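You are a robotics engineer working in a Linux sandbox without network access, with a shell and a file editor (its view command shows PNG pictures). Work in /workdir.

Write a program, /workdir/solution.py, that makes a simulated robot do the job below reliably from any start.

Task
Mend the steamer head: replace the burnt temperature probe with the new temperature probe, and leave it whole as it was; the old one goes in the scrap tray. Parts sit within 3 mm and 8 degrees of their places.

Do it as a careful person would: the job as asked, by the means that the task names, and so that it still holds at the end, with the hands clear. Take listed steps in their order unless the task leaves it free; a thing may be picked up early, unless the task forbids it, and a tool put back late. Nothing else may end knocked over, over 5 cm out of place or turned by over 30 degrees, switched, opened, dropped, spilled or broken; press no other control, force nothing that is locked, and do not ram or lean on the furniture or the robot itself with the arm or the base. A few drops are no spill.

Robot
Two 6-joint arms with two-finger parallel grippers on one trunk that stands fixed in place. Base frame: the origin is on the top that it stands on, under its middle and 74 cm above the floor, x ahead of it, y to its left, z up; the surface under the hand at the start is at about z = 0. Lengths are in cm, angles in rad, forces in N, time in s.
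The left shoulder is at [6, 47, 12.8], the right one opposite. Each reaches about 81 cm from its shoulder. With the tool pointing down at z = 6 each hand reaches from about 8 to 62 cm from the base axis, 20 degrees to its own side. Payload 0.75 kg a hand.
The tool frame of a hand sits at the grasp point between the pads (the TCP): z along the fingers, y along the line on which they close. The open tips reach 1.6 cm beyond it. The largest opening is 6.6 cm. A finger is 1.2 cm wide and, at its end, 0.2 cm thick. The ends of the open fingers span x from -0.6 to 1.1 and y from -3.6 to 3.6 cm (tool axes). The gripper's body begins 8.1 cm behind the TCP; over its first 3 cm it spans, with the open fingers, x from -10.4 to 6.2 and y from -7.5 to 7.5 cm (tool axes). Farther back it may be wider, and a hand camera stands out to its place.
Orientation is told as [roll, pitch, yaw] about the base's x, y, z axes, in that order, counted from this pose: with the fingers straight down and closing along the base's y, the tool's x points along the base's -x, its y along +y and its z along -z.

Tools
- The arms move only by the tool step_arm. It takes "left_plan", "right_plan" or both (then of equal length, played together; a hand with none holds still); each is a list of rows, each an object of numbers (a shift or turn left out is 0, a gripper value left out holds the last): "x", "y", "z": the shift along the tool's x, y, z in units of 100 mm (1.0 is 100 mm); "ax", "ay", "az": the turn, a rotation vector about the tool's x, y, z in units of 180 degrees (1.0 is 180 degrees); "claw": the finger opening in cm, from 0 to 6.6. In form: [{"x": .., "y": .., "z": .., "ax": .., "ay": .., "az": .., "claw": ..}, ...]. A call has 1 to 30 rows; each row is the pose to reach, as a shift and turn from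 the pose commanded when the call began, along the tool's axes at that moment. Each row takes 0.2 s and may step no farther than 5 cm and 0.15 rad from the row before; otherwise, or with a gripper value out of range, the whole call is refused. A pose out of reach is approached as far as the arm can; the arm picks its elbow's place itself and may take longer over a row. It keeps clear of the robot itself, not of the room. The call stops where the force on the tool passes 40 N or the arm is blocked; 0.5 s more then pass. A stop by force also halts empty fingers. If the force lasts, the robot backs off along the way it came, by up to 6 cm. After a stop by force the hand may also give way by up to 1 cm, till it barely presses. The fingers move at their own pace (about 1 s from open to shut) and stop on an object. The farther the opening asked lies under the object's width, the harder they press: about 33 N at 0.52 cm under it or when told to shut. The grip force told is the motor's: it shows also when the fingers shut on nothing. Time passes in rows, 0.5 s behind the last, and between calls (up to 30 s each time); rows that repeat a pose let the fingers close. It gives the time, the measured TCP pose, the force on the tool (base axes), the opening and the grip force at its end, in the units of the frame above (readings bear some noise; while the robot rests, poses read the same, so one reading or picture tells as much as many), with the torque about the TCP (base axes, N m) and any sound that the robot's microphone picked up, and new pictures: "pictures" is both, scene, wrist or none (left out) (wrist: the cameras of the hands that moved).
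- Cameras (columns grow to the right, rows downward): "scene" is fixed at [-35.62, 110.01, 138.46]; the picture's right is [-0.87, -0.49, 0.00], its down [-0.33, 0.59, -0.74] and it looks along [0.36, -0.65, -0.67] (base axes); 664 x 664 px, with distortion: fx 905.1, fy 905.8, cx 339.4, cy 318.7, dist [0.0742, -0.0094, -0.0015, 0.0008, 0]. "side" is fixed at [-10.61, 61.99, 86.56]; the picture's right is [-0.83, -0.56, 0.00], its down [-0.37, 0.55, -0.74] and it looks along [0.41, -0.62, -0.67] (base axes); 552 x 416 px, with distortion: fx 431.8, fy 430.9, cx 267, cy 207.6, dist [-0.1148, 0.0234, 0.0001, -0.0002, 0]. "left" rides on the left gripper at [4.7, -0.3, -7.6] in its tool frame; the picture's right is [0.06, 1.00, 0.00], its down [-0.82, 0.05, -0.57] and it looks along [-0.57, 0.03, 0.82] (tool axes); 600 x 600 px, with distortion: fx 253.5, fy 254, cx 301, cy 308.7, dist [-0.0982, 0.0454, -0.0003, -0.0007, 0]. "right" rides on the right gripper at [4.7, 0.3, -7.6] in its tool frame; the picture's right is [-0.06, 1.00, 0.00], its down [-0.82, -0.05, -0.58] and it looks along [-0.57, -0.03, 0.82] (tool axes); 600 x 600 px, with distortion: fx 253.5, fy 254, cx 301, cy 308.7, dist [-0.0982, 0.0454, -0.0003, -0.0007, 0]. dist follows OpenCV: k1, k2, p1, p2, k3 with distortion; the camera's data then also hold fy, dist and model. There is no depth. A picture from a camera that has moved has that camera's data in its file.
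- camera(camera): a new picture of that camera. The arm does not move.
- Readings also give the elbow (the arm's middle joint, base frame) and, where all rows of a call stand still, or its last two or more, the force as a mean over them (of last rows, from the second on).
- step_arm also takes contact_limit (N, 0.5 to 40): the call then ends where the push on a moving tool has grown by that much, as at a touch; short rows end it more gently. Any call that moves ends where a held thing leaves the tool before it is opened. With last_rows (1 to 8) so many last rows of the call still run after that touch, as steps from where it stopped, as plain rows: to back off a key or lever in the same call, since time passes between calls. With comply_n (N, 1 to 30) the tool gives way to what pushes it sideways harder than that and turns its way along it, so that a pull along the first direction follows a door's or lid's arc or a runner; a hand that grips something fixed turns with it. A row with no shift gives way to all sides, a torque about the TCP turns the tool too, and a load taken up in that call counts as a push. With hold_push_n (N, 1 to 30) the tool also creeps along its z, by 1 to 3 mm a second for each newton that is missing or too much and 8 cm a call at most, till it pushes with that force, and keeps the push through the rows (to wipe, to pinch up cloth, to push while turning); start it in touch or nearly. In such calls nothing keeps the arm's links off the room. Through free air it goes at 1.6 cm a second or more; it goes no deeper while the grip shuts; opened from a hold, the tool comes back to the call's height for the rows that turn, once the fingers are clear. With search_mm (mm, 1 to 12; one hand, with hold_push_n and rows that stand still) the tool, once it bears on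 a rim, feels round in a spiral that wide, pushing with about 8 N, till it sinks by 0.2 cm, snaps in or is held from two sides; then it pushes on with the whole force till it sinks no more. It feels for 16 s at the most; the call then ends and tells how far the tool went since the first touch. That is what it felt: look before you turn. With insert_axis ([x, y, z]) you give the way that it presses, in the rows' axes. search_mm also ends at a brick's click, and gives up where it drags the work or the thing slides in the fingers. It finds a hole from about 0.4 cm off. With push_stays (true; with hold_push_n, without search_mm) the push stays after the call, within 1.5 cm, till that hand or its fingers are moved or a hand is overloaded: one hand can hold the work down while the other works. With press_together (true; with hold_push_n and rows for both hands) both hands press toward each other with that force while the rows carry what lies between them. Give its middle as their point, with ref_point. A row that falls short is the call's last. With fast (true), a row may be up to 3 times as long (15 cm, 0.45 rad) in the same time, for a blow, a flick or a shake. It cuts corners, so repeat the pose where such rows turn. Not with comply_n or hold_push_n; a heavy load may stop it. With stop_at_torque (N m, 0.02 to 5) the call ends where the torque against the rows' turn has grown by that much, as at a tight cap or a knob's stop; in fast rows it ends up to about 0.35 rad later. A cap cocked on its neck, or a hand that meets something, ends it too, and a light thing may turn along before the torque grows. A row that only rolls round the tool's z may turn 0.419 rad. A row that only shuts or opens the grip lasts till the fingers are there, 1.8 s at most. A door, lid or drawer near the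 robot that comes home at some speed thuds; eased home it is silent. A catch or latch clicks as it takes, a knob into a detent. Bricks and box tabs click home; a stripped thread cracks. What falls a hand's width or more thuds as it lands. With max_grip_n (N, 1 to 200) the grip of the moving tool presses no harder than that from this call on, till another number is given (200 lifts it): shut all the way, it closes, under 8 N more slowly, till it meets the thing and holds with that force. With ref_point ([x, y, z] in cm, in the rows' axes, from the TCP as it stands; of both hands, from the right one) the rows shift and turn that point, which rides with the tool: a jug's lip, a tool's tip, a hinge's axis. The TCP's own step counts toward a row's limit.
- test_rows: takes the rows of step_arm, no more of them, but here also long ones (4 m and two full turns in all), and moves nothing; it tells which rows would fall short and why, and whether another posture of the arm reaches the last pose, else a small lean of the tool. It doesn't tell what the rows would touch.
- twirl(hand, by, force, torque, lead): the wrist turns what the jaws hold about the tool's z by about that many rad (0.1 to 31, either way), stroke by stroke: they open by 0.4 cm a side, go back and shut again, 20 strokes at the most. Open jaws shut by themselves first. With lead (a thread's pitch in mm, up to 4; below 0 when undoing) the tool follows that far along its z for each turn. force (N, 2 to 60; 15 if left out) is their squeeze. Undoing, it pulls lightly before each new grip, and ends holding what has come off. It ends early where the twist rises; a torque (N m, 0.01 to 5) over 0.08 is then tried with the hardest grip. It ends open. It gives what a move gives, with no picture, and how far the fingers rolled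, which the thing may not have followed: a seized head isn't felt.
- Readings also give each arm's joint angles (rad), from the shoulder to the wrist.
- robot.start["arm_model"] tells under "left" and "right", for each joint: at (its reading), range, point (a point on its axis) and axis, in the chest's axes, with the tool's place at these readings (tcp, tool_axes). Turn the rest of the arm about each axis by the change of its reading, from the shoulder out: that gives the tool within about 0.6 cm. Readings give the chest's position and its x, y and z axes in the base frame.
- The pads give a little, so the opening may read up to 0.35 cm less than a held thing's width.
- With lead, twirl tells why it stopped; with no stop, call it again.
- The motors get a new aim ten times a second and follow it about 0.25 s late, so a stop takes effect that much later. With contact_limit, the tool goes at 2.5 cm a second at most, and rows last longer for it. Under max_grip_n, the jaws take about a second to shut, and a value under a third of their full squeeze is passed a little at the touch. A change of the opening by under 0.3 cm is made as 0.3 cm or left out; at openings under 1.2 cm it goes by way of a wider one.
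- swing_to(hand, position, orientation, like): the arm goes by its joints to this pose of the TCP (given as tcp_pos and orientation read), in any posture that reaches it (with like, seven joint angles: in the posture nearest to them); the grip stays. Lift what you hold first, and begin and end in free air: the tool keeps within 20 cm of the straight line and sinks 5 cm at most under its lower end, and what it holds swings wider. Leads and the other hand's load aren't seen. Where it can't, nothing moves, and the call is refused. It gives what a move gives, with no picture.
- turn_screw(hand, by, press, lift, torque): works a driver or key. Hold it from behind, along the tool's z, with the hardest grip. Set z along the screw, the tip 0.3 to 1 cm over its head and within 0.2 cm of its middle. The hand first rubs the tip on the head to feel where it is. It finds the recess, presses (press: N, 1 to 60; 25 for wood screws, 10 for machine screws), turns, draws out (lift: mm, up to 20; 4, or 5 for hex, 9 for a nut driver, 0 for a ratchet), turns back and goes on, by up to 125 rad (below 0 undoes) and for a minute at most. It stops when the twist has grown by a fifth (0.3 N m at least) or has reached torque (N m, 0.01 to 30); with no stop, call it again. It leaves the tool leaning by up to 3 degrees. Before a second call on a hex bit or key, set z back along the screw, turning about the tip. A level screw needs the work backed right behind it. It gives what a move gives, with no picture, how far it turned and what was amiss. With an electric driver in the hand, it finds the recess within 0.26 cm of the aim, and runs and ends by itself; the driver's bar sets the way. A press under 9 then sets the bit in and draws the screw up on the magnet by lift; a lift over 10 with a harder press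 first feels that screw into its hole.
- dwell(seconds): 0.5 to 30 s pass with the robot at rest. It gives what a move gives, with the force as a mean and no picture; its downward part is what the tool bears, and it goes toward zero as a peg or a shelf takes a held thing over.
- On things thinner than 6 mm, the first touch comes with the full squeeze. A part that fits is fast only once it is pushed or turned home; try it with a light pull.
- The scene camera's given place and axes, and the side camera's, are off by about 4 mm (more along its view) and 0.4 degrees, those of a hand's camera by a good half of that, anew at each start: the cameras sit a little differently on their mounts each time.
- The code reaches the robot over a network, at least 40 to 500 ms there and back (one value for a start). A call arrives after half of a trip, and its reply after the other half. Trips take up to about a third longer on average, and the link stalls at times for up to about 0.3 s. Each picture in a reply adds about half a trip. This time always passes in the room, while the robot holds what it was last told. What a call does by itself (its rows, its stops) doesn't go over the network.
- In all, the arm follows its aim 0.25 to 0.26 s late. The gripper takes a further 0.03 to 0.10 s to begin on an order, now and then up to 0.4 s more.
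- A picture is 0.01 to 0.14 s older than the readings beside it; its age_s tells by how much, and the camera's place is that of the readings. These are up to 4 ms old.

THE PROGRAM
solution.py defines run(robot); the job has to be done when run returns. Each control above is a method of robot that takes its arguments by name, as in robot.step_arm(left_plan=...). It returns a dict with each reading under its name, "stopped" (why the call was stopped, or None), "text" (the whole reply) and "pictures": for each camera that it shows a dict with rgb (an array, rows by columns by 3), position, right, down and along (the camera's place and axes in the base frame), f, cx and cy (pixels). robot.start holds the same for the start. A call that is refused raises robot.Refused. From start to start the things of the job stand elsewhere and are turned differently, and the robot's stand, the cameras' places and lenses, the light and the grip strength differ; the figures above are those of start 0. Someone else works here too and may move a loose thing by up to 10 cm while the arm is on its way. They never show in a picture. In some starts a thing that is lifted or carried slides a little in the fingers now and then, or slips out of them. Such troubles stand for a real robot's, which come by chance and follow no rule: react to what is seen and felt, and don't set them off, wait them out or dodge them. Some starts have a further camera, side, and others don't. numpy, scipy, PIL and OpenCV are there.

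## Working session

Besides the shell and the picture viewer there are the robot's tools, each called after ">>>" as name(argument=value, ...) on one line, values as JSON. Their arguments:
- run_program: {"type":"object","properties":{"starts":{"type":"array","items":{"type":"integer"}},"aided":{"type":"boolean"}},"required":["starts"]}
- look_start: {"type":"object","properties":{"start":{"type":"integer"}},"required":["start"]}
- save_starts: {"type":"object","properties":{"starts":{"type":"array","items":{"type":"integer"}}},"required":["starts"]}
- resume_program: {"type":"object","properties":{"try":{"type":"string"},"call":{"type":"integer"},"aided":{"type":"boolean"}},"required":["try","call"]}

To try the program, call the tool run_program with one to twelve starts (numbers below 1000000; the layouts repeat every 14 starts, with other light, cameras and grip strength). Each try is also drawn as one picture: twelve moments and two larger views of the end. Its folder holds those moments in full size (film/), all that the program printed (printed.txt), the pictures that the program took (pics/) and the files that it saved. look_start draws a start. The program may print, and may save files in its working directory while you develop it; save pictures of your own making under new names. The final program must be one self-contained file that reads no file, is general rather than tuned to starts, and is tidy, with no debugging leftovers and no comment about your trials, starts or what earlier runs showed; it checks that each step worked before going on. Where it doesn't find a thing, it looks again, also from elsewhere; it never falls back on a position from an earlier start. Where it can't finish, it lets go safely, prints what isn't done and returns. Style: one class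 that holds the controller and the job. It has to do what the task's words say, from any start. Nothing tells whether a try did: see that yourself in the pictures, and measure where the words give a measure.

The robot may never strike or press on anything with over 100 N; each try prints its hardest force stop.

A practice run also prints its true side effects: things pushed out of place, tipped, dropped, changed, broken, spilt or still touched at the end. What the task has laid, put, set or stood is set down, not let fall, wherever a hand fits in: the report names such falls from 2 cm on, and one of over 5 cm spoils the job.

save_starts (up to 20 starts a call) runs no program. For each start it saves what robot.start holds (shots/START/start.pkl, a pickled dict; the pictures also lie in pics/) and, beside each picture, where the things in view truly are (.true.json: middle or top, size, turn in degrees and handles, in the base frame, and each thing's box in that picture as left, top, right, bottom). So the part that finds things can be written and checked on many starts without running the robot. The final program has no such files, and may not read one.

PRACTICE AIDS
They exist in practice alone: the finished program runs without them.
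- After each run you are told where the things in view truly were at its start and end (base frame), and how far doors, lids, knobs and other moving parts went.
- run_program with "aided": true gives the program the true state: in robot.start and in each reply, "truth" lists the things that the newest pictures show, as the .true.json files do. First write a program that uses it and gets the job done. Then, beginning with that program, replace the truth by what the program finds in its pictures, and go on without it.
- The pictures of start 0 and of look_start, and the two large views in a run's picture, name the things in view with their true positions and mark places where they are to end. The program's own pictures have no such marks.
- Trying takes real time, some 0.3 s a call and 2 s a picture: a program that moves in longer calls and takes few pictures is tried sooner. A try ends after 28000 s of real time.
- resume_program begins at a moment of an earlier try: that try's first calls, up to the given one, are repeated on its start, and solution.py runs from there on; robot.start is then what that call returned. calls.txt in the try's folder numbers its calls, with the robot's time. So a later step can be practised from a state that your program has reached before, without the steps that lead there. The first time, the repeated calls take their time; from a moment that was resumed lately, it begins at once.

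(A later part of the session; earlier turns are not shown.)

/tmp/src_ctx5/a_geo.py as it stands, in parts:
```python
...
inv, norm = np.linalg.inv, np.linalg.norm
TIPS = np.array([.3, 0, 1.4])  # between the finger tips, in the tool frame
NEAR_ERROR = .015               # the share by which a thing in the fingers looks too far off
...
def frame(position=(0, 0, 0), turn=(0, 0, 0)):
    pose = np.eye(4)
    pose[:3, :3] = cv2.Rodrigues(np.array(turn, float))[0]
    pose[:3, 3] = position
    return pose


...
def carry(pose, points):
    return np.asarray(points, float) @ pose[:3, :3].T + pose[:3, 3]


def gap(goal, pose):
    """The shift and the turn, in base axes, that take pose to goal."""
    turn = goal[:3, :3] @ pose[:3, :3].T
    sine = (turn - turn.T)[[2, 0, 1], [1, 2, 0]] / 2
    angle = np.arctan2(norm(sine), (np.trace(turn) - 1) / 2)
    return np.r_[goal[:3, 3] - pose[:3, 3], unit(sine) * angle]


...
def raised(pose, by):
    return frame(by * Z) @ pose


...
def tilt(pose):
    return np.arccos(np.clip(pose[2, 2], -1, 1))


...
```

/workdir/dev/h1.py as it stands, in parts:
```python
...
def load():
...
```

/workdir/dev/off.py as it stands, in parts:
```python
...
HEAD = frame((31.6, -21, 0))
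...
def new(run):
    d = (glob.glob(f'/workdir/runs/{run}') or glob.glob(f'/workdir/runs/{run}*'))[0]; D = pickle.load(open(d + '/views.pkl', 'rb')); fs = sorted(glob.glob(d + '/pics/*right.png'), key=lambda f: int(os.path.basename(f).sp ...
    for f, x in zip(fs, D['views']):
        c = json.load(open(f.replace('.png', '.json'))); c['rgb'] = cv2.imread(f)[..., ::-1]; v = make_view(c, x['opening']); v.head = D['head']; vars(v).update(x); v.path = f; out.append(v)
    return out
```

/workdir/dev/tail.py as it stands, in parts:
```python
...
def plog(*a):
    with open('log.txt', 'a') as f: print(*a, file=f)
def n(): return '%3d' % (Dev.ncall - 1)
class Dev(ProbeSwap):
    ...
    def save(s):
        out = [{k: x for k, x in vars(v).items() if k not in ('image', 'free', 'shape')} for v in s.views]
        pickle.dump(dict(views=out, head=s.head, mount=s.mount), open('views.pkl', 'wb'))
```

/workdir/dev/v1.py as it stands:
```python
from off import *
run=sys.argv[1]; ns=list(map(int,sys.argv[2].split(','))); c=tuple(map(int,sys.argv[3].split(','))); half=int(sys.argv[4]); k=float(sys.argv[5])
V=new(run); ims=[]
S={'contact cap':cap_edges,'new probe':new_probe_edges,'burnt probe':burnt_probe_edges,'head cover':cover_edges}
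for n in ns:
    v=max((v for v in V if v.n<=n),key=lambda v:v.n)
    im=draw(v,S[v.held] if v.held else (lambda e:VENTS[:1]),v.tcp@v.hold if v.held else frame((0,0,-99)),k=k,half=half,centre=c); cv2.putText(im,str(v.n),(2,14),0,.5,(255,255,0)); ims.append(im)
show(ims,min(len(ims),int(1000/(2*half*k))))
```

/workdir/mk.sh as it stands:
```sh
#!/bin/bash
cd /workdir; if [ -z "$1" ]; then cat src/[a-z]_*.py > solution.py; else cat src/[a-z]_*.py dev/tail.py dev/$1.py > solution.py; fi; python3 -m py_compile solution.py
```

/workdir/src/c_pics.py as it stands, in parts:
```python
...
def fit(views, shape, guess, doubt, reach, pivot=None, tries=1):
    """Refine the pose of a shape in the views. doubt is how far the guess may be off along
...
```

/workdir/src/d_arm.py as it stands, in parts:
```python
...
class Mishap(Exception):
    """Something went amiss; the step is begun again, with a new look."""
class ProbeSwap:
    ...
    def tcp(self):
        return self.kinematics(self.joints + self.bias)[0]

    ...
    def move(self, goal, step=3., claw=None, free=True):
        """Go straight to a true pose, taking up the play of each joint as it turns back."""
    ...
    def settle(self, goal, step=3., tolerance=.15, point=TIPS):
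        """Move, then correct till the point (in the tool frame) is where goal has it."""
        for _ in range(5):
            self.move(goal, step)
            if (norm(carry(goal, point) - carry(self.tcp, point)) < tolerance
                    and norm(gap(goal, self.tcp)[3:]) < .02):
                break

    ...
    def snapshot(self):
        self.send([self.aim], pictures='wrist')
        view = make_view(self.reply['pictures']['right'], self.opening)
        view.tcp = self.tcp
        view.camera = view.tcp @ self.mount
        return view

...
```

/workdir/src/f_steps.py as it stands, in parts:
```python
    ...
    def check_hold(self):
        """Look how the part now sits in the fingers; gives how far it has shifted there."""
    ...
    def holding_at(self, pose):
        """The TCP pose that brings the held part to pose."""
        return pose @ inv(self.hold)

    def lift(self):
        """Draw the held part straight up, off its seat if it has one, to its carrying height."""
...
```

View /workdir/runs/026_start2005/film.png

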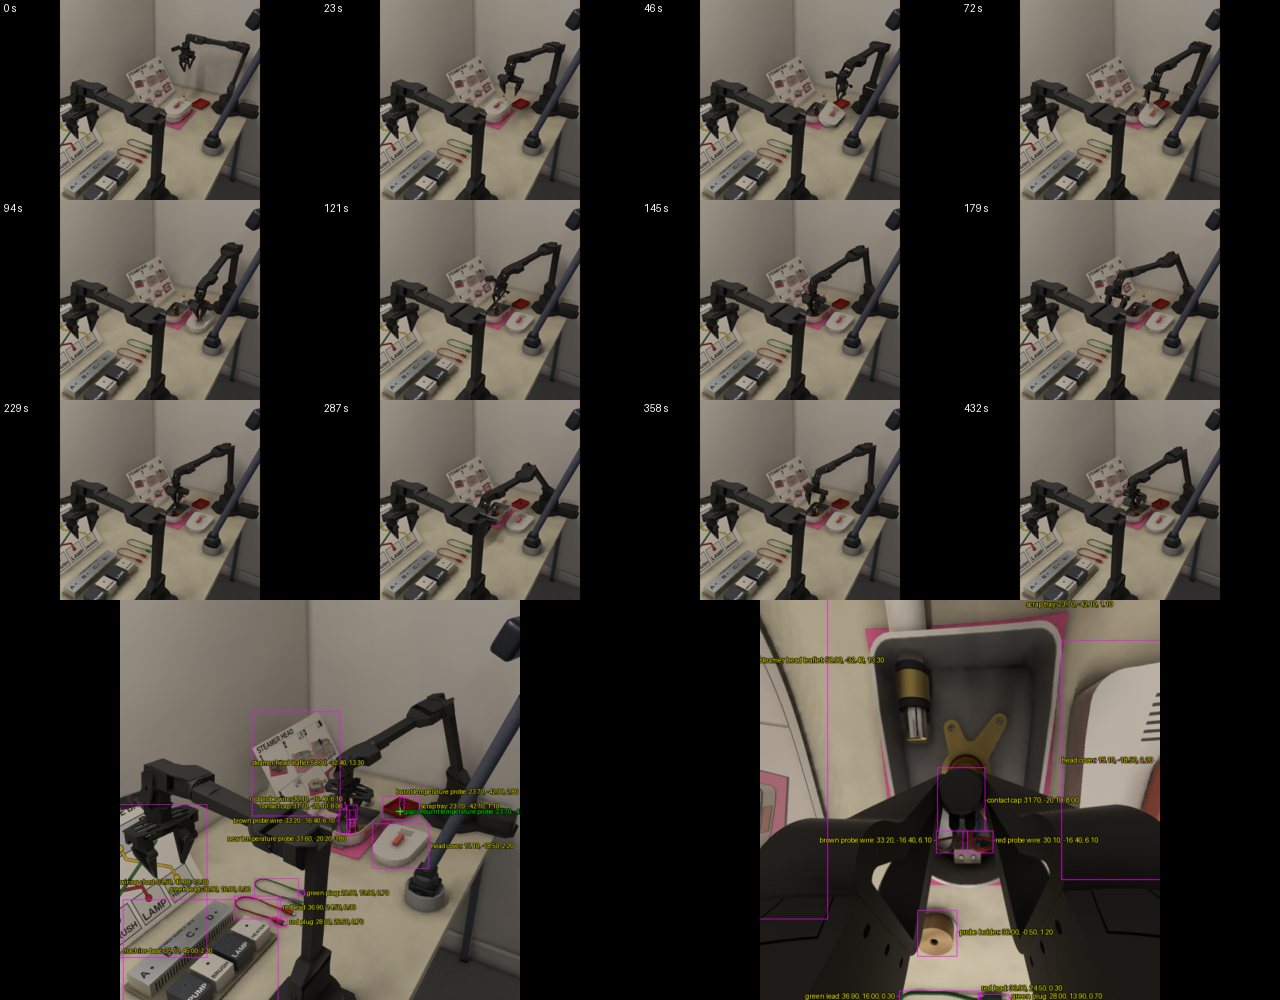

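```bash
cd /workdir; python3 - <<'E'
import pickle,glob,os
for d in sorted(glob.glob('runs/02[235]*')+glob.glob('runs/01[457]*')):
    if not os.path.exists(d+'/views.pkl'): continue
    D=pickle.load(open(d+'/views.pkl','rb'))
    seq=[]
    for v in D['views']:
        for t in v['truth'] or []:
            if t['name']=='new temperature probe' and abs(t['centre'][0]-31.6)<1.5 and abs(t['centre'][1]+21)<1.5 and t['centre'][2]<4.2:
                k=(tuple(t['centre']),t['tilt'])
                if not seq or seq[-1]!=k: seq.append(k)
    print(os.path.basename(d), seq[:4])
E
python3 - <<'E'
import pickle
D=pickle.load(open('/workdir/runs/025_start2005/views.pkl','rb'))
v=[v for v in D['views'] if v['n']==247][0]
for t in v['truth']:
    if t['name'] in ('new temperature probe','contact cap'): print(t)
E
```

```text
014_start10 [((31.6, -21.0, 3.8), 0)]
014_start11 [((31.7, -21.0, 3.8), 0), ((31.6, -21.0, 3.8), 0)]
014_start12 [((31.6, -21.0, 3.8), 0)]
014_start13 [((31.6, -21.0, 3.8), 0), ((31.7, -20.9, 3.8), 4), ((31.6, -21.0, 3.8), 0), ((31.7, -20.9, 3.8), 4)]
014_start14 [((31.7, -21.0, 3.8), 0), ((31.6, -21.0, 3.8), 0)]
014_start15 [((31.6, -21.0, 3.8), 0), ((31.6, -20.9, 3.8), 0)]
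014_start16 [((31.6, -21.0, 3.8), 0)]
014_start17 [((31.6, -21.0, 3.8), 0)]
014_start8 [((31.6, -21.0, 3.8), 0)]
014_start9 [((31.6, -21.0, 3.8), 0), ((31.6, -20.9, 3.8), 0)]
015_start0 [((31.6, -21.0, 3.8), 0)]
015_start10 [((31.6, -21.0, 3.8), 0)]
015_start13 [((31.6, -21.0, 3.8), 0)]
015_start18 []
015_start19 [((31.7, -21.0, 3.8), 0), ((31.6, -21.0, 3.8), 0)]
015_start20 [((31.7, -21.0, 3.8), 0)]
017_start18 [((31.6, -21.0, 3.8), 0)]
017_start27 []
017_start28 [((31.6, -21.0, 3.8), 0)]
017_start29 [((31.7, -21.0, 3.8), 0), ((31.6, -21.0, 3.8), 0)]
017_start30 [((31.7, -21.0, 3.8), 0), ((31.6, -21.0, 3.8), 0)]
017_start31 [((31.6, -21.0, 3.8), 0)]
017_start32 [((31.6, -21.0, 3.8), 0)]
017_start33 [((31.6, -21.0, 3.8), 0)]
017_start34 [((31.6, -21.0, 3.8), 0)]
017_start35 [((31.6, -21.0, 3.8), 0), ((31.6, -20.9, 3.8), 0)]
017_start36 [((31.7, -21.0, 3.8), 0)]
017_start37 [((31.7, -21.0, 3.8), 0), ((31.6, -21.0, 3.8), 1)]
022_start1 []
022_start10 []
022_start2 []
022_start4 []
022_start6 []
022_start8 []
023_start100 [((31.6, -21.0, 3.8), 0), ((31.6, -20.9, 3.8), 0)]
023_start101 [((31.6, -21.0, 3.8), 0), ((31.6, -20.9, 3.8), 0)]
023_start102 [((31.7, -21.0, 3.8), 0), ((31.6, -21.0, 3.8), 0)]
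023_start103 [((31.7, -21.0, 3.8), 0), ((31.6, -20.9, 3.8), 0)]
023_start104 [((31.7, -21.0, 3.8), 0)]
023_start105 [((31.6, -21.0, 3.8), 0)]
023_start106 [((31.6, -21.0, 3.8), 0)]
023_start107 [((31.6, -20.9, 3.8), 0)]
023_start108 [((31.7, -21.0, 3.8), 0), ((31.6, -20.9, 3.8), 0)]
023_start109 [((31.6, -21.0, 3.8), 0), ((31.6, -21.1, 3.8), 0)]
023_start110 [((31.7, -21.0, 3.8), 0), ((31.6, -20.9, 3.8), 0)]
023_start111 [((31.7, -21.0, 3.8), 0), ((31.6, -21.0, 3.8), 0)]
025_start2002 [((31.7, -21.0, 3.8), 0), ((31.6, -21.1, 3.8), 0)]
025_start2005 [((31.6, -20.9, 3.8), 0), ((31.5, -20.2, 3.8), 4), ((31.6, -20.2, 3.8), 4), ((30.8, -21.1, 3.8), 4)]
025_start300 [((31.6, -20.9, 3.8), 0), ((31.6, -21.0, 3.8), 0)]
025_start301 [((31.6, -20.9, 3.8), 0)]
025_start302 [((31.6, -21.0, 3.8), 0), ((31.6, -20.9, 3.8), 0)]
025_start303 [((31.6, -21.0, 3.8), 0)]
025_start304 [((31.6, -21.0, 3.8), 0), ((31.6, -21.1, 3.8), 0)]
025_start305 [((31.6, -21.0, 3.8), 0)]
{'name': 'new temperature probe', 'centre': [31.5, -20.2, 3.8], 'size': [1.2, 1.2, 4.7], 'yaw': -173.0, 'tilt': 4, 'foot_top_z': [1.4, 6.1]}
{'name': 'contact cap', 'centre': [31.8, -17.0, 3.8], 'size': [3.4, 3.0, 4.0], 'yaw': -89.0, 'tilt': 28, 'foot_top_z': [1.3, 6.4]}
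```

```bash
cd /workdir; cat > dev/x11.py <<'E'
class Exp(Dev):
    trials = [(0, 0), (0, .2), (0, -.2), (0, .4), (0, -.4), (.35, 0), (-.35, 0)]
    def seat(s, pose, depth, snaps):
        if s.held is not s.cap or not s.trials: return super().seat(pose, depth, snaps)
        while s.trials:
            off = s.trials.pop(0); aim = pose @ frame((*off, 0))
            s.settle(s.holding_at(raised(aim, depth + 1)), 1.5, .25); s.check_hold()
            s.settle(s.holding_at(raised(aim, depth + .35)), 1, .1, s.hold[:3, 3])
            plog('TRIAL', off); bad = False
            for h in np.arange(3.3, .8, -.3):
                ok = s.move(s.holding_at(raised(aim, h)), .2, free=False); s.snapshot()
                t = s.truth['contact cap']; p = inv(pose) @ s.tcp @ s.hold
                plog('   h %.1f' % h, 'est', p[:3, 3], 'true', np.array(t['centre']) - (31.6, -20.8, 4.6), t['tilt'], 'F', s.reply['right_wrist_force'], '' if t['at'] == Dev.ncall - 1 else 'stale')
                if not ok or t['tilt'] > 7 or p[2, 3] > h + .5: bad = t['tilt'] > 4; break
            s.lift()
            if bad: raise Mishap('trial %d turned it' % len(s.trials))
        return super().seat(pose, depth, snaps)
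def run(robot):
    s = Exp(robot)
    try: s.run()
    except Exception:
        import traceback; plog(traceback.format_exc()); print('CRASH')
    finally: plog(n(), 'end t', s.reply['time']); s.save()
E
./mk.sh x11 && echo built
```

```text
built
```

>>> run_program(starts=[2005,2002], aided=true)

```text
start 2005: the program ran to its end; ended at 818 s after 449 calls; force stops 0; side effects: none; picture: runs/027_start2005/film.png
truly, at the start (base frame, cm): head cover middle [31.6, -20.7, 6.7], turned -90.0 degrees; head scrap top [23.5, -42.1, 0.4], turned -102.0 degrees; machine base middle [35.1, 45.0, 2.3], turned -90.0 degrees; scrap tray middle [23.5, -42.1, 1.1], turned -102.0 degrees; wiring chart middle [63.5, 45.0, 13.3], turned -90.0 degrees; steamer head leaflet middle [58.0, -32.4, 13.3], turned -88.0 degrees; red lead middle [36.9, 24.5, 0.3]; red plug middle [28.0, 26.6, 0.7], turned 90.0 degrees; red plug middle [28.0, 22.4, 0.7], turned 90.0 degrees; green plug middle [28.0, 18.1, 0.7], turned 90.0 degrees; green lead middle [36.9, 16.0, 0.3]; green plug middle [28.0, 13.9, 0.7], turned 90.0 degrees
truly, at the end (base frame, cm): head cover middle [31.6, -20.7, 6.7], turned -90.0 degrees; burnt temperature probe middle [24.0, -41.8, 2.8], turned -94.0 degrees; head scrap top [23.7, -42.1, 0.4], turned -102.0 degrees; machine base middle [35.1, 45.0, 2.3], turned -90.0 degrees; wiring chart middle [63.5, 45.0, 13.3], turned -90.0 degrees; probe holder middle [36.0, -0.5, 1.2], turned -124.0 degrees; steamer head leaflet middle [58.0, -32.4, 13.3], turned -88.0 degrees; scrap tray middle [23.7, -42.1, 1.1], turned -102.0 degrees; red lead middle [36.9, 24.5, 0.3]; red plug middle [28.0, 26.6, 0.7], turned 90.0 degrees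; red plug middle [28.0, 22.4, 0.7], turned 90.0 degrees; green plug middle [28.0, 18.1, 0.7], turned 90.0 degrees; green lead middle [36.9, 16.0, 0.3]; green plug middle [28.0, 13.9, 0.7], turned 90.0 degrees
On the way to press on the contact cap: trial 5 turned it.
On the way to press on the contact cap: the contact cap was not found.
The head is mended.

start 2002: the program ran to its end; ended at 818 s after 415 calls; force stops 0; side effects: none; picture: runs/027_start2002/film.png
truly, at the start (base frame, cm): new temperature probe middle [46.0, -1.9, 2.4], turned 42.0 degrees; head cover middle [31.6, -20.7, 6.7], turned -90.0 degrees; head scrap top [21.7, -42.0, 0.4], turned -96.0 degrees; machine base middle [35.1, 45.0, 2.3], turned -90.0 degrees; scrap tray middle [21.7, -42.0, 1.1], turned -96.0 degrees; wiring chart middle [63.5, 45.0, 13.3], turned -90.0 degrees; steamer head leaflet middle [54.9, -32.0, 13.3], turned -96.0 degrees; red lead middle [36.9, 24.5, 0.3]; red plug middle [28.0, 26.6, 0.7], turned 90.0 degrees; red plug middle [28.0, 22.4, 0.7], turned 90.0 degrees; green plug middle [28.0, 18.1, 0.7], turned 90.0 degrees; green lead middle [36.9, 16.0, 0.3]; green plug middle [28.0, 13.9, 0.7], turned 90.0 degrees; probe holder middle [38.4, 1.8, 1.2], turned -105.0 degrees
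truly, at the end (base frame, cm): new temperature probe middle [31.6, -21.0, 3.8], turned -113.0 degrees; head cover middle [31.6, -20.7, 6.7], turned -90.0 degrees; burnt temperature probe middle [22.1, -41.7, 2.8], turned -95.0 degrees; head scrap top [21.9, -41.9, 0.4], turned -97.0 degrees; machine base middle [35.1, 45.0, 2.3], turned -90.0 degrees; wiring chart middle [63.5, 45.0, 13.3], turned -90.0 degrees; steamer head leaflet middle [54.9, -32.0, 13.3], turned -96.0 degrees; scrap tray middle [21.9, -41.9, 1.1], turned -97.0 degrees; probe holder middle [38.4, 1.8, 1.2], turned -105.0 degrees; red lead middle [36.9, 24.5, 0.3]; red plug middle [28.0, 26.6, 0.7], turned 90.0 degrees; red plug middle [28.0, 22.4, 0.7], turned 90.0 degrees; green plug middle [28.0, 18.1, 0.7], turned 90.0 degrees; green lead middle [36.9, 16.0, 0.3]; green plug middle [28.0, 13.9, 0.7], turned 90.0 degrees
On the way to press on the contact cap: trial 2 turned it.
The head is mended.
```

```bash
cd /workdir; for r in 027_start2005 027_start2002; do echo == $r; sed -n '/==== press on the contact cap/,/==== press on the cover/p' runs/$r/log.txt | grep -v "fix jump" | cut -c1-135; done
```

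```text
== 027_start2005
144 ==== press on the contact cap t 281.3
150 confirm contact cap ok [0.63, 0.58] [ 31.75 -17.28   3.79] tilt 23 yaw -92 | true@150 [31.8, -17.2, 3.8] 24 -90.0
155 taken contact cap 1.99 slant 0.41 yaw 1.55 [ 31.75 -17.3    3.78] tilt 24 yaw -91 | true@155 [31.7, -17.2, 3.8] 24 -90.0
161 hold 0.06 change [ 0.03 -0.05 -0.02] [ 0.9  2.6 -1. ] [ 31.65 -20.95   9.18] tilt 3 yaw -89 | true@161 [31.7, -21.0, 9.2] 1 -89.0
TRIAL (0, 0)
   h 3.3 est [-0.13 -0.04  3.18] true [-0.1 -0.1  3.2] 3 F [0.3, -1.8, 2.3] 
   h 3.0 est [-0.02  0.12  3.05] true [0.  0.1 3. ] 3 F [-0.4, -0.4, 0.5] 
   h 2.7 est [-0.07 -0.06  2.6 ] true [ 0.  -0.1  2.6] 3 F [0.2, 1.1, 3.0] 
   h 2.4 est [-0.08 -0.03  2.39] true [-0.1 -0.1  2.4] 3 F [-3.4, -2.2, 0.3] 
   h 2.1 est [-0.18 -0.03  2.01] true [-0.2 -0.1  2. ] 3 F [0.5, 1.3, 2.5] 
   h 1.8 est [ 0.01 -0.11  1.85] true [ 0.  -0.1  1.8] 3 F [-3.0, -3.6, -0.8] 
   h 1.5 est [-0.05 -0.07  1.57] true [ 0.  -0.1  1.6] 3 F [0.3, 0.0, 2.6] 
   h 1.2 est [-0.08 -0.02  1.19] true [-0.1  0.   1.2] 3 F [0.0, -0.2, 3.0] 
   h 0.9 est [-0.01 -0.09  0.98] true [ 0.  -0.1  1. ] 3 F [0.7, 0.5, 2.4] 
184 hold 0.35 change [-0.35 -0.02  0.05] [ 0.4 -5.9 -0.6] [ 31.5  -20.34   9.22] tilt 6 yaw -89 | true@184 [31.5, -20.4, 9.3] 9 -89.0
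TRIAL (0, 0.2)
   h 3.3 est [0.02 0.21 3.3 ] true [0.  0.1 3.4] 3 F [0.7, -0.1, 2.4] 
   h 3.0 est [-0.02  0.27  3.01] true [-0.1  0.1  3.1] 4 F [0.2, 1.0, 2.3] 
   h 2.7 est [-0.18  0.27  2.68] true [-0.1  0.   3.2] 3 F [0.3, 0.7, 4.4] 
   h 2.4 est [-0.02  0.15  2.36] true [ 0.  -0.2  2.8] 7 F [-1.6, -1.1, 0.8] 
   h 2.1 est [-0.2   0.36  2.08] true [-0.2 -0.3  2.8] 6 F [-0.3, 0.0, 2.0] 
   h 1.8 est [0.06 0.18 1.77] true [ 0.  -0.5  2.5] 6 F [0.8, 0.9, 3.2] 
   h 1.5 est [0.02 0.2  1.4 ] true [ 0.  -0.6  2.2] 14 F [1.0, -0.3, 1.7] 
205 MISHAP trial 5 turned it 
217 lowered to -0.57
227 confirm contact cap NO [0.16, 0.22] [ 31.7  -16.37   2.76] tilt 0 yaw -90 | true@227 [31.9, -17.3, 3.5] 9 -92.0
243 MISHAP the contact cap was not found 
251 confirm contact cap ok [0.69, 0.49] [ 31.39 -17.31   3.45] tilt 8 yaw -99 | true@251 [31.3, -17.2, 3.5] 7 -100.0
257 taken contact cap 1.99 slant 0.13 yaw 1.40 [ 31.39 -17.31   3.45] tilt 8 yaw -99 | true@257 [31.4, -17.2, 3.5] 7 -99.0
262 hold 0.03 change [ 0.03 -0.    0.01] [0.  3.5 0.9] [ 31.6  -20.88   9.24] tilt 4 yaw -90 | true@262 [31.6, -21.0, 9.3] 1 -90.0
TRIAL (0, -0.2)
   h 3.3 est [-0.05 -0.12  3.24] true [-0.1 -0.2  3.3] 3 F [-1.2, -0.5, 1.2] 
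   h 3.0 est [-0.03 -0.27  3.03] true [-0.1 -0.3  3.1] 3 F [1.8, 1.2, 1.4] 
   h 2.7 est [-0.09 -0.2   2.92] true [-0.1 -0.3  3. ] 3 F [1.0, 0.4, 1.4] 
   h 2.4 est [ 0.03 -0.19  2.49] true [ 0.  -0.2  2.5] 3 F [0.1, 1.9, 2.5] 
   h 2.1 est [ 0.09 -0.18  2.12] true [ 0.1 -0.2  2.2] 3 F [0.1, 0.2, 2.6] 
   h 1.8 est [-0.01 -0.15  1.84] true [ 0.  -0.2  1.9] 3 F [1.0, 0.5, 2.3] 
   h 1.5 est [ 0.04 -0.12  1.63] true [ 0.  -0.2  1.7] 3 F [0.2, 1.0, 3.0] 
   h 1.2 est [ 0.03 -0.16  1.35] true [ 0.  -0.2  1.4] 3 F [-0.3, 0.1, 2.8] 
   h 0.9 est [ 0.03 -0.17  1.03] true [ 0.  -0.2  1.1] 3 F [1.1, 1.2, 2.5] 
286 hold 0.02 change [ 0.01 -0.   -0.02] [-0.1  0.  -0.4] [ 31.72 -20.52   9.22] tilt 0 yaw -90 | true@286 [31.7, -20.6, 9.3] 3 -90.0
TRIAL (0, 0.4)
   h 3.3 est [0.08 0.42 3.28] true [0.  0.3 3.3] 3 F [0.6, 1.1, 2.3] 
   h 3.0 est [0.05 0.39 2.99] true [0.  0.3 3. ] 3 F [1.7, 0.9, 2.7] 
   h 2.7 est [0.09 0.39 2.79] true [0.  0.3 2.8] 3 F [1.1, 0.3, 3.8] 
   h 2.4 est [0.1  0.42 2.44] true [0.1 0.4 2.5] 3 F [0.6, -1.0, 2.5] 
   h 2.1 est [0.13 0.45 2.2 ] true [0.1 0.4 2.2] 3 F [1.3, 0.3, 2.1] 
   h 1.8 est [0.06 0.36 1.73] true [0.  0.3 1.8] 3 F [0.8, 0.8, 3.0] 
   h 1.5 est [0.05 0.38 1.46] true [0.  0.3 1.5] 3 F [0.7, 0.9, 3.1] 
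   h 1.2 est [-0.01  0.45  1.1 ] true [0.  0.4 1.1] 3 F [1.2, 0.7, 3.3] 
   h 0.9 est [-0.01  0.45  0.87] true [0.  0.4 0.9] 3 F [0.9, 0.2, 2.5] 
310 hold 0.02 change [ 0.01  0.   -0.02] [ 0.1 -0.1  0.5] [ 31.57 -21.04   9.18] tilt 0 yaw -90 | true@310 [31.5, -21.1, 9.2] 3 -90.0
TRIAL (0, -0.4)
   h 3.3 est [-0.07 -0.36  3.34] true [-0.1 -0.4  3.3] 3 F [1.1, 0.5, 2.7] 
   h 3.0 est [-0.06 -0.35  3.06] true [-0.1 -0.4  3.1] 3 F [2.4, 0.9, 2.4] 
   h 2.7 est [-0.11 -0.41  2.71] true [-0.1 -0.5  2.7] 3 F [0.7, 1.2, 3.0] 
   h 2.4 est [-0.09 -0.4   2.4 ] true [-0.1 -0.5  2.4] 3 F [-0.9, 0.6, 2.8] 
   h 2.1 est [-0.03 -0.34  2.12] true [ 0.  -0.4  2.1] 3 F [0.8, -0.4, 3.0] 
   h 1.8 est [-0.03 -0.34  1.78] true [ 0.  -0.4  1.8] 3 F [1.4, 1.2, 3.6] 
   h 1.5 est [-0.04 -0.36  1.45] true [ 0.  -0.4  1.5] 3 F [0.5, 0.8, 3.7] 
   h 1.2 est [ 0.01 -0.35  1.14] true [ 0.  -0.4  1.1] 3 F [0.3, 0.9, 3.1] 
   h 0.9 est [-0.01 -0.38  0.86] true [ 0.  -0.4  0.9] 3 F [0.5, 1.4, 3.3] 
336 hold 0.07 change [-0.01 -0.    0.07] [ 0.   0.3 -0.4] [ 31.99 -20.76   9.05] tilt 0 yaw -90 | true@336 [32.0, -20.9, 9.2] 3 -90.0
TRIAL (0.35, 0)
   h 3.3 est [ 0.39 -0.15  3.19] true [ 0.4 -0.2  3.3] 4 F [2.2, 0.6, 2.2] 
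   h 3.0 est [ 0.3  -0.05  2.92] true [ 0.3 -0.1  3. ] 4 F [1.4, 0.8, 1.7] 
   h 2.7 est [ 0.44 -0.05  2.75] true [ 0.4 -0.2  2.8] 4 F [0.7, 0.8, 1.7] 
   h 2.4 est [ 0.32 -0.06  2.38] true [ 0.3 -0.2  2.5] 4 F [0.7, 0.1, 1.7] 
   h 2.1 est [0.47 0.12 2.33] true [0.5 0.  2.4] 4 F [-3.2, -3.0, 0.3] 
   h 1.8 est [ 0.26 -0.02  1.82] true [ 0.3 -0.1  1.9] 4 F [1.2, 1.3, 2.4] 
   h 1.5 est [0.53 0.06 1.7 ] true [0.5 0.  1.8] 4 F [-1.8, -1.9, 2.1] 
   h 1.2 est [ 0.05 -0.35  1.16] true [ 0.1 -0.4  1.2] 4 F [0.8, 1.4, 3.2] 
   h 0.9 est [0.37 0.03 1.01] true [ 0.4 -0.1  1.1] 4 F [-3.8, -4.3, -0.6] 
360 hold 0.01 change [-0.   -0.01 -0.01] [-0.  -0.2  0.4] [ 31.22 -20.93   9.05] tilt 0 yaw -90 | true@360 [31.2, -21.0, 9.1] 4 -90.0
TRIAL (-0.35, 0)
   h 3.3 est [-0.3   0.01  3.27] true [-0.4 -0.1  3.4] 3 F [0.6, 1.3, 2.8] 
   h 3.0 est [-0.32 -0.01  3.04] true [-0.4 -0.1  3.1] 3 F [0.2, 0.5, 3.4] 
   h 2.7 est [-0.34 -0.01  2.77] true [-0.4 -0.1  2.9] 3 F [1.7, -1.1, 2.9] 
   h 2.4 est [-0.31 -0.02  2.44] true [-0.3 -0.1  2.6] 3 F [0.4, 0.6, 3.3] 
   h 2.1 est [-0.23  0.02  2.22] true [-0.3 -0.1  2.3] 3 F [1.3, -0.1, 2.4] 
   h 1.8 est [-0.32 -0.08  1.77] true [-0.4 -0.2  1.9] 3 F [0.5, 1.2, 3.2] 
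   h 1.5 est [-0.35 -0.12  1.55] true [-0.4 -0.2  1.7] 3 F [0.4, 0.3, 2.6] 
   h 1.2 est [-0.33 -0.11  1.26] true [-0.4 -0.2  1.4] 3 F [0.0, 0.1, 2.7] 
   h 0.9 est [-0.36 -0.12  0.94] true [-0.4 -0.2  1. ] 3 F [-0.1, -0.4, 2.8] 
383 hold 0.06 change [-0.01  0.    0.06] [ 0.1  0.2 -0.4] [ 31.49 -20.8    9.11] tilt 0 yaw -90 | true@383 [31.5, -20.9, 9.3] 4 -90.0
390 lowered to 0.27
391 hold 0.10 change [ 0.03  0.01 -0.1 ] [-0.2 -0.2  0.5] [ 31.71 -20.74   7.75] tilt 0 yaw -90 | true@391 [31.7, -20.8, 7.8] 4 -90.0
399 !! t 729.9 snap None at [ 31.75 -21.47   5.1 ]
400 lowered to -0.10
401 pressed True [ 0.01  0.12 -0.09] []
408 confirm contact cap ok [0.76, 0.69] [ 31.61 -20.8    4.55] tilt 0 yaw -90 | true@408 [31.6, -20.8, 4.6] 0 -90.0
408 ==== press on the cover t 747.4
== 027_start2002
139 ==== press on the contact cap t 307.3
145 confirm contact cap ok [0.65, 0.58] [ 31.76 -17.2    3.63] tilt 19 yaw -91 | true@145 [31.8, -17.2, 3.7] 19 -90.0
154 taken contact cap 2.03 slant 0.33 yaw 1.53 [ 31.76 -17.23   3.69] tilt 19 yaw -91 | true@154 [31.8, -17.2, 3.7] 19 -91.0
160 hold 0.09 change [ 0.09 -0.01 -0.02] [-0.2  3.3 -0.4] [ 31.64 -20.81   9.2 ] tilt 4 yaw -90 | true@160 [31.6, -20.9, 9.3] 0 -90.0
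TRIAL (0, 0)
   h 3.3 est [0.03 0.02 3.36] true [ 0.  -0.1  3.5] 4 F [-0.3, 1.2, 3.4] 
   h 3.0 est [-0.   -0.05  3.05] true [ 0.  -0.1  3.1] 4 F [1.3, 1.4, 3.0] 
   h 2.7 est [ 0.01 -0.01  2.81] true [ 0.  -0.1  2.9] 4 F [1.3, 0.4, 2.6] 
   h 2.4 est [-0.   -0.02  2.49] true [ 0.  -0.1  2.6] 4 F [0.5, 0.1, 2.2] 
   h 2.1 est [-0.02 -0.04  2.18] true [ 0.  -0.1  2.3] 4 F [-0.3, -0.3, 2.8] 
   h 1.8 est [-0.   -0.02  1.84] true [ 0.  -0.1  1.9] 4 F [0.2, 0.1, 2.5] 
   h 1.5 est [-0.   -0.05  1.56] true [ 0.  -0.1  1.7] 4 F [1.4, 0.6, 3.1] 
   h 1.2 est [ 0.   -0.06  1.25] true [ 0.  -0.1  1.3] 4 F [-0.3, 0.1, 2.2] 
   h 0.9 est [ 0.03 -0.07  1.02] true [ 0.  -0.1  1.1] 4 F [0.8, 0.8, 3.8] 
183 hold 0.04 change [-0.02  0.   -0.04] [ 0.4 -3.4  0.4] [ 31.71 -20.77   9.27] tilt 4 yaw -91 | true@183 [31.7, -20.8, 9.3] 4 -90.0
TRIAL (0, 0.2)
   h 3.3 est [-0.08  0.23  3.37] true [-0.1  0.2  3.4] 0 F [0.1, 0.4, 2.9] 
   h 3.0 est [-0.05  0.24  3.05] true [0.  0.2 3.1] 0 F [0.8, 0.8, 3.6] 
   h 2.7 est [-0.09  0.19  2.84] true [-0.1  0.2  2.8] 0 F [0.9, 0.7, 3.4] 
   h 2.4 est [-0.09  0.2   2.44] true [-0.1  0.2  2.5] 0 F [0.3, 0.2, 3.6] 
   h 2.1 est [-0.09  0.18  2.15] true [-0.1  0.2  2.2] 0 F [0.7, 0.5, 2.6] 
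   h 1.8 est [-0.08  0.13  1.76] true [-0.1  0.1  1.8] 3 F [0.7, 2.0, 2.6] 
   h 1.5 est [0.02 0.19 1.57] true [0.  0.1 1.6] 3 F [0.1, -0.9, 2.1] 
   h 1.2 est [0.03 0.21 1.28] true [0.  0.1 1.3] 3 F [0.0, 1.6, 3.0] 
   h 0.9 est [-0.08  0.06  0.87] true [-0.1  0.   0.9] 3 F [-0.6, -1.1, 0.8] 
208 hold 0.16 change [ 0.15  0.   -0.07] [-0.1  2.1  0.1] [ 31.61 -20.95   9.38] tilt 2 yaw -90 | true@208 [31.6, -21.0, 9.4] 2 -90.0
TRIAL (0, -0.2)
   h 3.3 est [ 0.   -0.19  3.37] true [ 0.  -0.2  3.3] 0 F [0.9, 1.1, 2.0] 
   h 3.0 est [ 0.01 -0.22  3.04] true [ 0.  -0.2  3. ] 0 F [0.4, -0.1, 3.5] 
   h 2.7 est [ 0.01 -0.14  2.68] true [ 0.  -0.1  2.6] 0 F [1.6, -0.4, 2.0] 
   h 2.4 est [ 0.04 -0.13  2.34] true [ 0.  -0.1  2.3] 0 F [0.0, 0.4, 3.4] 
   h 2.1 est [ 0.08 -0.13  2.13] true [ 0.1 -0.1  2.1] 0 F [0.1, 0.3, 2.6] 
   h 1.8 est [ 0.01 -0.18  1.86] true [ 0.  -0.1  1.8] 0 F [0.8, 0.3, 2.4] 
   h 1.5 est [ 0.01 -0.19  1.55] true [ 0.  -0.1  1.5] 0 F [0.4, 1.1, 1.7] 
   h 1.2 est [ 0.01 -0.18  1.14] true [ 0.  -0.1  1.1] 0 F [1.9, 1.1, 2.5] 
   h 0.9 est [ 0.01 -0.2   0.93] true [ 0.  -0.1  0.9] 0 F [0.9, 1.1, 2.7] 
232 hold 0.03 change [-0.01  0.    0.03] [ 0.1  0.1 -0. ] [ 31.6  -20.31   9.16] tilt 0 yaw -90 | true@232 [31.6, -20.3, 9.2] 0 -90.0
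TRIAL (0, 0.4)
   h 3.3 est [-0.07  0.44  3.21] true [-0.1  0.5  3.2] 0 F [-0.2, -0.4, 2.1] 
   h 3.0 est [0.08 0.42 2.98] true [0.1 0.4 3. ] 0 F [-1.5, -1.0, -0.2] 
   h 2.7 est [-0.03  0.37  2.59] true [0.  0.4 2.6] 0 F [1.4, -0.5, 1.4] 
   h 2.4 est [-0.09  0.44  2.36] true [-0.1  0.5  2.4] 0 F [0.0, -1.1, 2.2] 
   h 2.1 est [0.05 0.46 2.19] true [0.  0.5 2.2] 0 F [1.3, 1.4, 6.8] 
   h 1.8 est [0.07 0.46 2.18] true [0.1 0.5 2.2] 0 F [-0.6, 1.0, 13.7] 
   h 1.5 est [0.1  0.51 2.14] true [0.1 0.5 2.1] 2 F [-0.9, -1.7, 16.8] 
251 hold 0.17 change [ 0.13  0.02 -0.12] [-0.5  1.6  0.4] [ 31.54 -21.32   9.14] tilt 2 yaw -90 | true@251 [31.5, -21.3, 9.1] 3 -90.0
TRIAL (0, -0.4)
   h 3.3 est [-0.01 -0.46  3.32] true [ 0.  -0.4  3.2] 0 F [0.7, 0.5, 3.0] 
   h 3.0 est [-0.03 -0.46  2.95] true [ 0.  -0.4  2.9] 1 F [1.1, 0.2, 2.9] 
   h 2.7 est [ 0.05 -0.41  2.72] true [ 0.  -0.4  2.6] 0 F [0.5, 0.3, 3.0] 
   h 2.4 est [ 0.05 -0.4   2.41] true [ 0.1 -0.4  2.3] 0 F [1.1, 0.7, 3.0] 
   h 2.1 est [ 0.05 -0.29  2.28] true [ 0.1 -0.2  2.2] 0 F [0.0, 0.0, 8.4] 
   h 1.8 est [ 0.17 -0.19  2.27] true [ 0.2 -0.1  2.2] 1 F [1.1, 0.5, 14.6] 
   h 1.5 est [-0.01 -0.35  1.52] true [ 0.  -0.5  2.3] 2 F [0.3, 1.3, 2.8] 
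   h 1.2 est [ 0.12 -0.42  1.17] true [ 0.1 -0.7  2. ] 28 F [0.4, 1.1, 2.5] 
270 MISHAP trial 2 turned it 
282 lowered to -0.60
292 confirm contact cap NO [0.2, 0.21] [ 31.75 -16.14   2.7 ] tilt 0 yaw -90 | true@292 [31.7, -17.1, 3.8] 22 -65.0
300 confirm contact cap ok [0.63, 0.5] [ 31.72 -17.21   3.8 ] tilt 22 yaw -67 | true@300 [31.7, -17.1, 3.8] 22 -65.0
306 taken contact cap 2.03 slant 0.37 yaw 1.91 [ 31.73 -17.2    3.77] tilt 22 yaw -67 | true@306 [31.8, -17.1, 3.8] 22 -66.0
312 hold 0.10 change [-0.   -0.02  0.1 ] [-0.2  2.6 -1.3] [ 31.99 -20.77   9.01] tilt 3 yaw -89 | true@312 [32.0, -20.9, 9.1] 0 -90.0
TRIAL (0.35, 0)
   h 3.3 est [ 0.28 -0.03  3.16] true [ 0.2 -0.1  3.3] 3 F [0.8, 0.0, 2.2] 
   h 3.0 est [ 0.28 -0.05  2.94] true [ 0.2 -0.1  3. ] 3 F [0.1, 1.0, 1.7] 
   h 2.7 est [0.36 0.03 2.72] true [ 0.3 -0.1  2.8] 3 F [1.1, 1.1, 3.0] 
   h 2.4 est [0.34 0.04 2.43] true [0.3 0.  2.5] 3 F [1.5, 0.7, 2.6] 
   h 2.1 est [0.4  0.05 2.1 ] true [0.3 0.  2.2] 3 F [1.1, 0.6, 8.6] 
   h 1.8 est [0.46 0.12 2.1 ] true [0.4 0.  2.2] 4 F [0.0, -0.4, 13.8] 
   h 1.5 est [0.48 0.15 2.08] true [0.4 0.  2.2] 3 F [-0.1, -1.6, 16.0] 
332 hold 0.08 change [ 0.05  0.04 -0.05] [-0.2 -2.1  1.3] [ 31.2  -20.87   9.14] tilt 2 yaw -91 | true@332 [31.2, -20.9, 9.2] 2 -90.0
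TRIAL (-0.35, 0)
   h 3.3 est [-0.29  0.02  3.41] true [-0.3  0.   3.5] 0 F [1.0, 0.1, 2.9] 
   h 3.0 est [-0.35 -0.01  3.03] true [-0.4  0.   3.1] 0 F [0.4, 0.9, 2.9] 
   h 2.7 est [-0.34  0.02  2.72] true [-0.4  0.   2.8] 0 F [0.1, 0.1, 2.5] 
   h 2.4 est [-0.38 -0.06  2.38] true [-0.4 -0.1  2.4] 0 F [1.2, 0.6, 1.6] 
   h 2.1 est [-0.38 -0.02  2.16] true [-0.4  0.   2.2] 0 F [0.9, 0.4, 1.8] 
   h 1.8 est [-0.24  0.03  2.13] true [-0.3  0.   2.2] 1 F [-1.6, -1.2, 9.6] 
   h 1.5 est [-0.13  0.12  2.12] true [-0.2  0.1  2.2] 1 F [-1.9, -2.0, 12.4] 
351 hold 0.09 change [ 0.03 -0.05 -0.06] [ 0.3  4.1 -1. ] [ 31.64 -20.73   9.25] tilt 4 yaw -89 | true@351 [31.6, -20.9, 9.4] 1 -90.0
356 lowered to -0.26
357 hold 0.09 change [ 0.01  0.   -0.09] [-0.2 -0.4 -0.2] [ 31.58 -20.79   7.21] tilt 1 yaw -90 | true@357 [31.5, -20.9, 7.3] 4 -91.0
364 lowered to 0.02
368 !! t 724.6 snap None at [ 31.58 -21.26   4.89]
369 pressed True [ 0.06  0.11 -0.09] [[-1, -1, 15], [2, 0, 18]]
376 confirm contact cap ok [0.71, 0.64] [ 31.62 -20.79   4.52] tilt 0 yaw -91 | true@376 [31.6, -20.8, 4.6] 0 -91.0
376 ==== press on the cover t 742.0
```

```bash
cd /workdir; python3 - <<'E'
import pickle
D=pickle.load(open('/workdir/runs/027_start2005/views.pkl','rb'))
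last=None
for v in D['views']:
    if v['n']>=110 and v['truth']:
        p=[(t['centre'],t['tilt']) for t in v['truth'] if t['name']=='new temperature probe']
        if p and p!=last: print(v['n'], p, [(t['centre'],t['tilt']) for t in v['truth'] if t['name']=='contact cap']); last=p
E
sed -n '/==== put in the new probe/,/==== press on the contact/p' runs/027_start2005/log.txt | cut -c1-150; cd dev; python3 v1.py 027_start2005 161,184,190,194,198,202,227,251,262 305,250 150 1.1
```

```text
115 [([25.8, 10.0, 2.4], 0)] []
127 [([31.6, -21.2, 7.1], 1)] [([31.8, -17.2, 3.8], 24)]
142 [([31.6, -21.1, 3.8], 0)] [([31.8, -17.2, 3.8], 24)]
184 [([32.2, -21.3, 3.8], 3)] [([31.5, -20.4, 9.3], 9)]
225 [([31.6, -21.9, 3.8], 6)] [([31.9, -17.3, 3.5], 9)]
227 [([31.6, -21.8, 3.7], 4)] [([31.9, -17.3, 3.5], 9)]
229 [([31.7, -21.8, 3.8], 5)] [([31.9, -17.3, 3.5], 9)]
231 [([31.6, -21.8, 3.8], 3)] [([31.9, -17.3, 3.5], 9)]
235 [([31.6, -20.2, 3.8], 4)] [([31.9, -17.3, 3.5], 9)]
237 [([32.3, -21.2, 3.7], 1)] [([31.9, -17.3, 3.5], 9)]
241 [([31.6, -21.8, 3.7], 5)] [([31.9, -17.3, 3.5], 9)]
249 [([33.7, -18.0, 1.9], 90)] [([31.3, -17.2, 3.5], 7)]
262 [([35.7, -17.7, 1.9], 90)] [([31.6, -21.0, 9.3], 1)]
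101 ==== put in the new probe t 190.2
108 confirm new probe ok [0.67, 0.7] [25.37 10.25  1.79] tilt 1 yaw -90 | true@108 [25.8, 10.0, 2.4] 0 -74.0
120 taken new probe 1.05 slant 0.30 yaw 1.69 [25.33 10.14  1.86] tilt 1 yaw -83 | true@120 [25.8, 10.0, 2.4] 2 -74.0
127 hold 0.29 change [ 0.15 -0.01 -0.25] [ 0.1  0.4 -0.1] [ 31.57 -21.12   7.06] tilt 1 yaw -90 | true@127 [31.6, -21.2, 7.1] 1 -82.0
132 lowered to 0.13
137 lowered to -0.12
142 fix jump [ 0.21 -0.33 -0.06] [-0.4  0.  -0.3] bias [-0.3  0.8 -0.4  0.5 -1.2  4.2]
144 fix jump [-0.18  0.26  0.07] [ 0.4 -0.1  0.2] bias [ 0.1  0.7 -0.3  0.8 -1.5  4.2]
144 confirm new probe ok [0.69, 0.7] [ 31.59 -21.06   3.79] tilt 1 yaw -90 | true@144 [31.6, -21.1, 3.8] 0 -81.0
144 ==== press on the contact cap t 281.3
```

View /tmp/m.png

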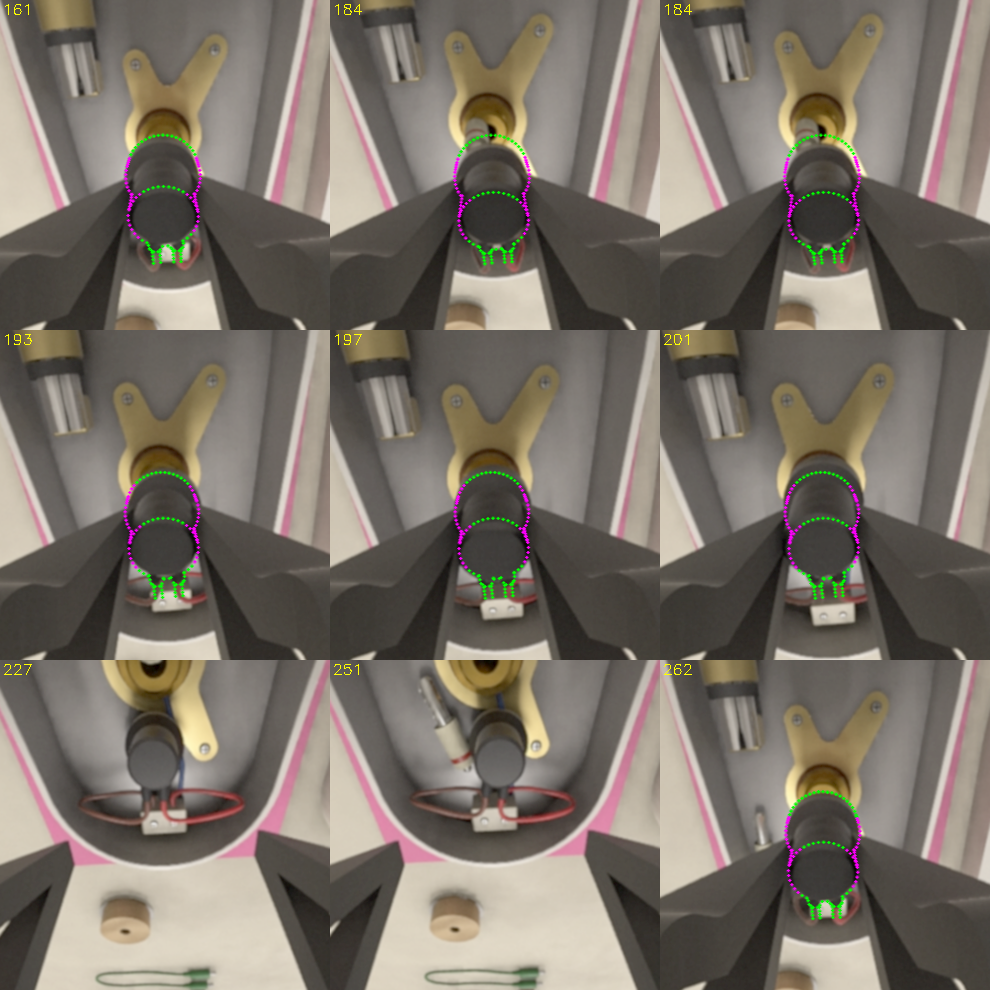

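```bash
cd /workdir
cat > dev/h4.py <<'E'
from off import *
from multiprocessing import Pool
S={'contact cap':(cap_edges,(0,.2,2),'contact cap',.2),'new probe':(new_probe_edges,(0,0,2.35),'new temperature probe',.1),'head cover':(cover_edges,(0,.3,6.7),'head cover',.2)}
def one(d):
    run=os.path.basename(d); ns=[int(l.split()[0]) for l in open(d+'/log.txt') if ' hold ' in l[:10]]; out=[]
    for v in new(run):
        if v.n in ns and v.held in S:
            t=[t for t in v.truth or [] if t['name']==S[v.held][2]]
            if not t: continue
            e,c,_,play=S[v.held]; pads,before=v.tcp@frame(TIPS-Z),v.tcp@v.hold
            guesses=[raised(pads@frame(turn=k*Y)@inv(pads)@before,-sl) for k in (0,-.2,.2,-.4,.4) for sl in (0,.6)]
            fits=[fit([v],e,g,(play,.06,.25,.02,.3*play,.03),7,pads,3) for g in guesses]
            rows=[]
            for f in fits:
                P=frame(NEAR_ERROR*gap(v.camera,pads)[:3])@f.pose; T=HEAD@inv(v.head)@P
                loc=carry(inv(before),pads[:3,3])
                rows.append((f.hits,f.share,norm(gap(f.pose,before)[3:]),norm(carry(P,loc)-pads[:3,3]),*(carry(T,c)-t[0]['centre']),np.degrees(tilt(T))-t[0]['tilt']))
            out.append((run,v.n,v.held,np.array(rows)))
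    return out
if __name__=='__main__':
    with Pool(os.cpu_count()) as P: R=sum(P.map(one,[d for d in sorted(glob.glob('/workdir/runs/02[357]*')+glob.glob('/workdir/runs/017*')+glob.glob('/workdir/runs/014_start13')) if os.path.exists(d+'/views.pkl')]),[])
    pickle.dump(R,open('/tmp/h4.pkl','wb')); print(len(R))
E
cd dev; nproc; time python3 h4.py
```

```text
2
182
real	3m27.234s
user	6m10.617s
sys	0m4.472s
```

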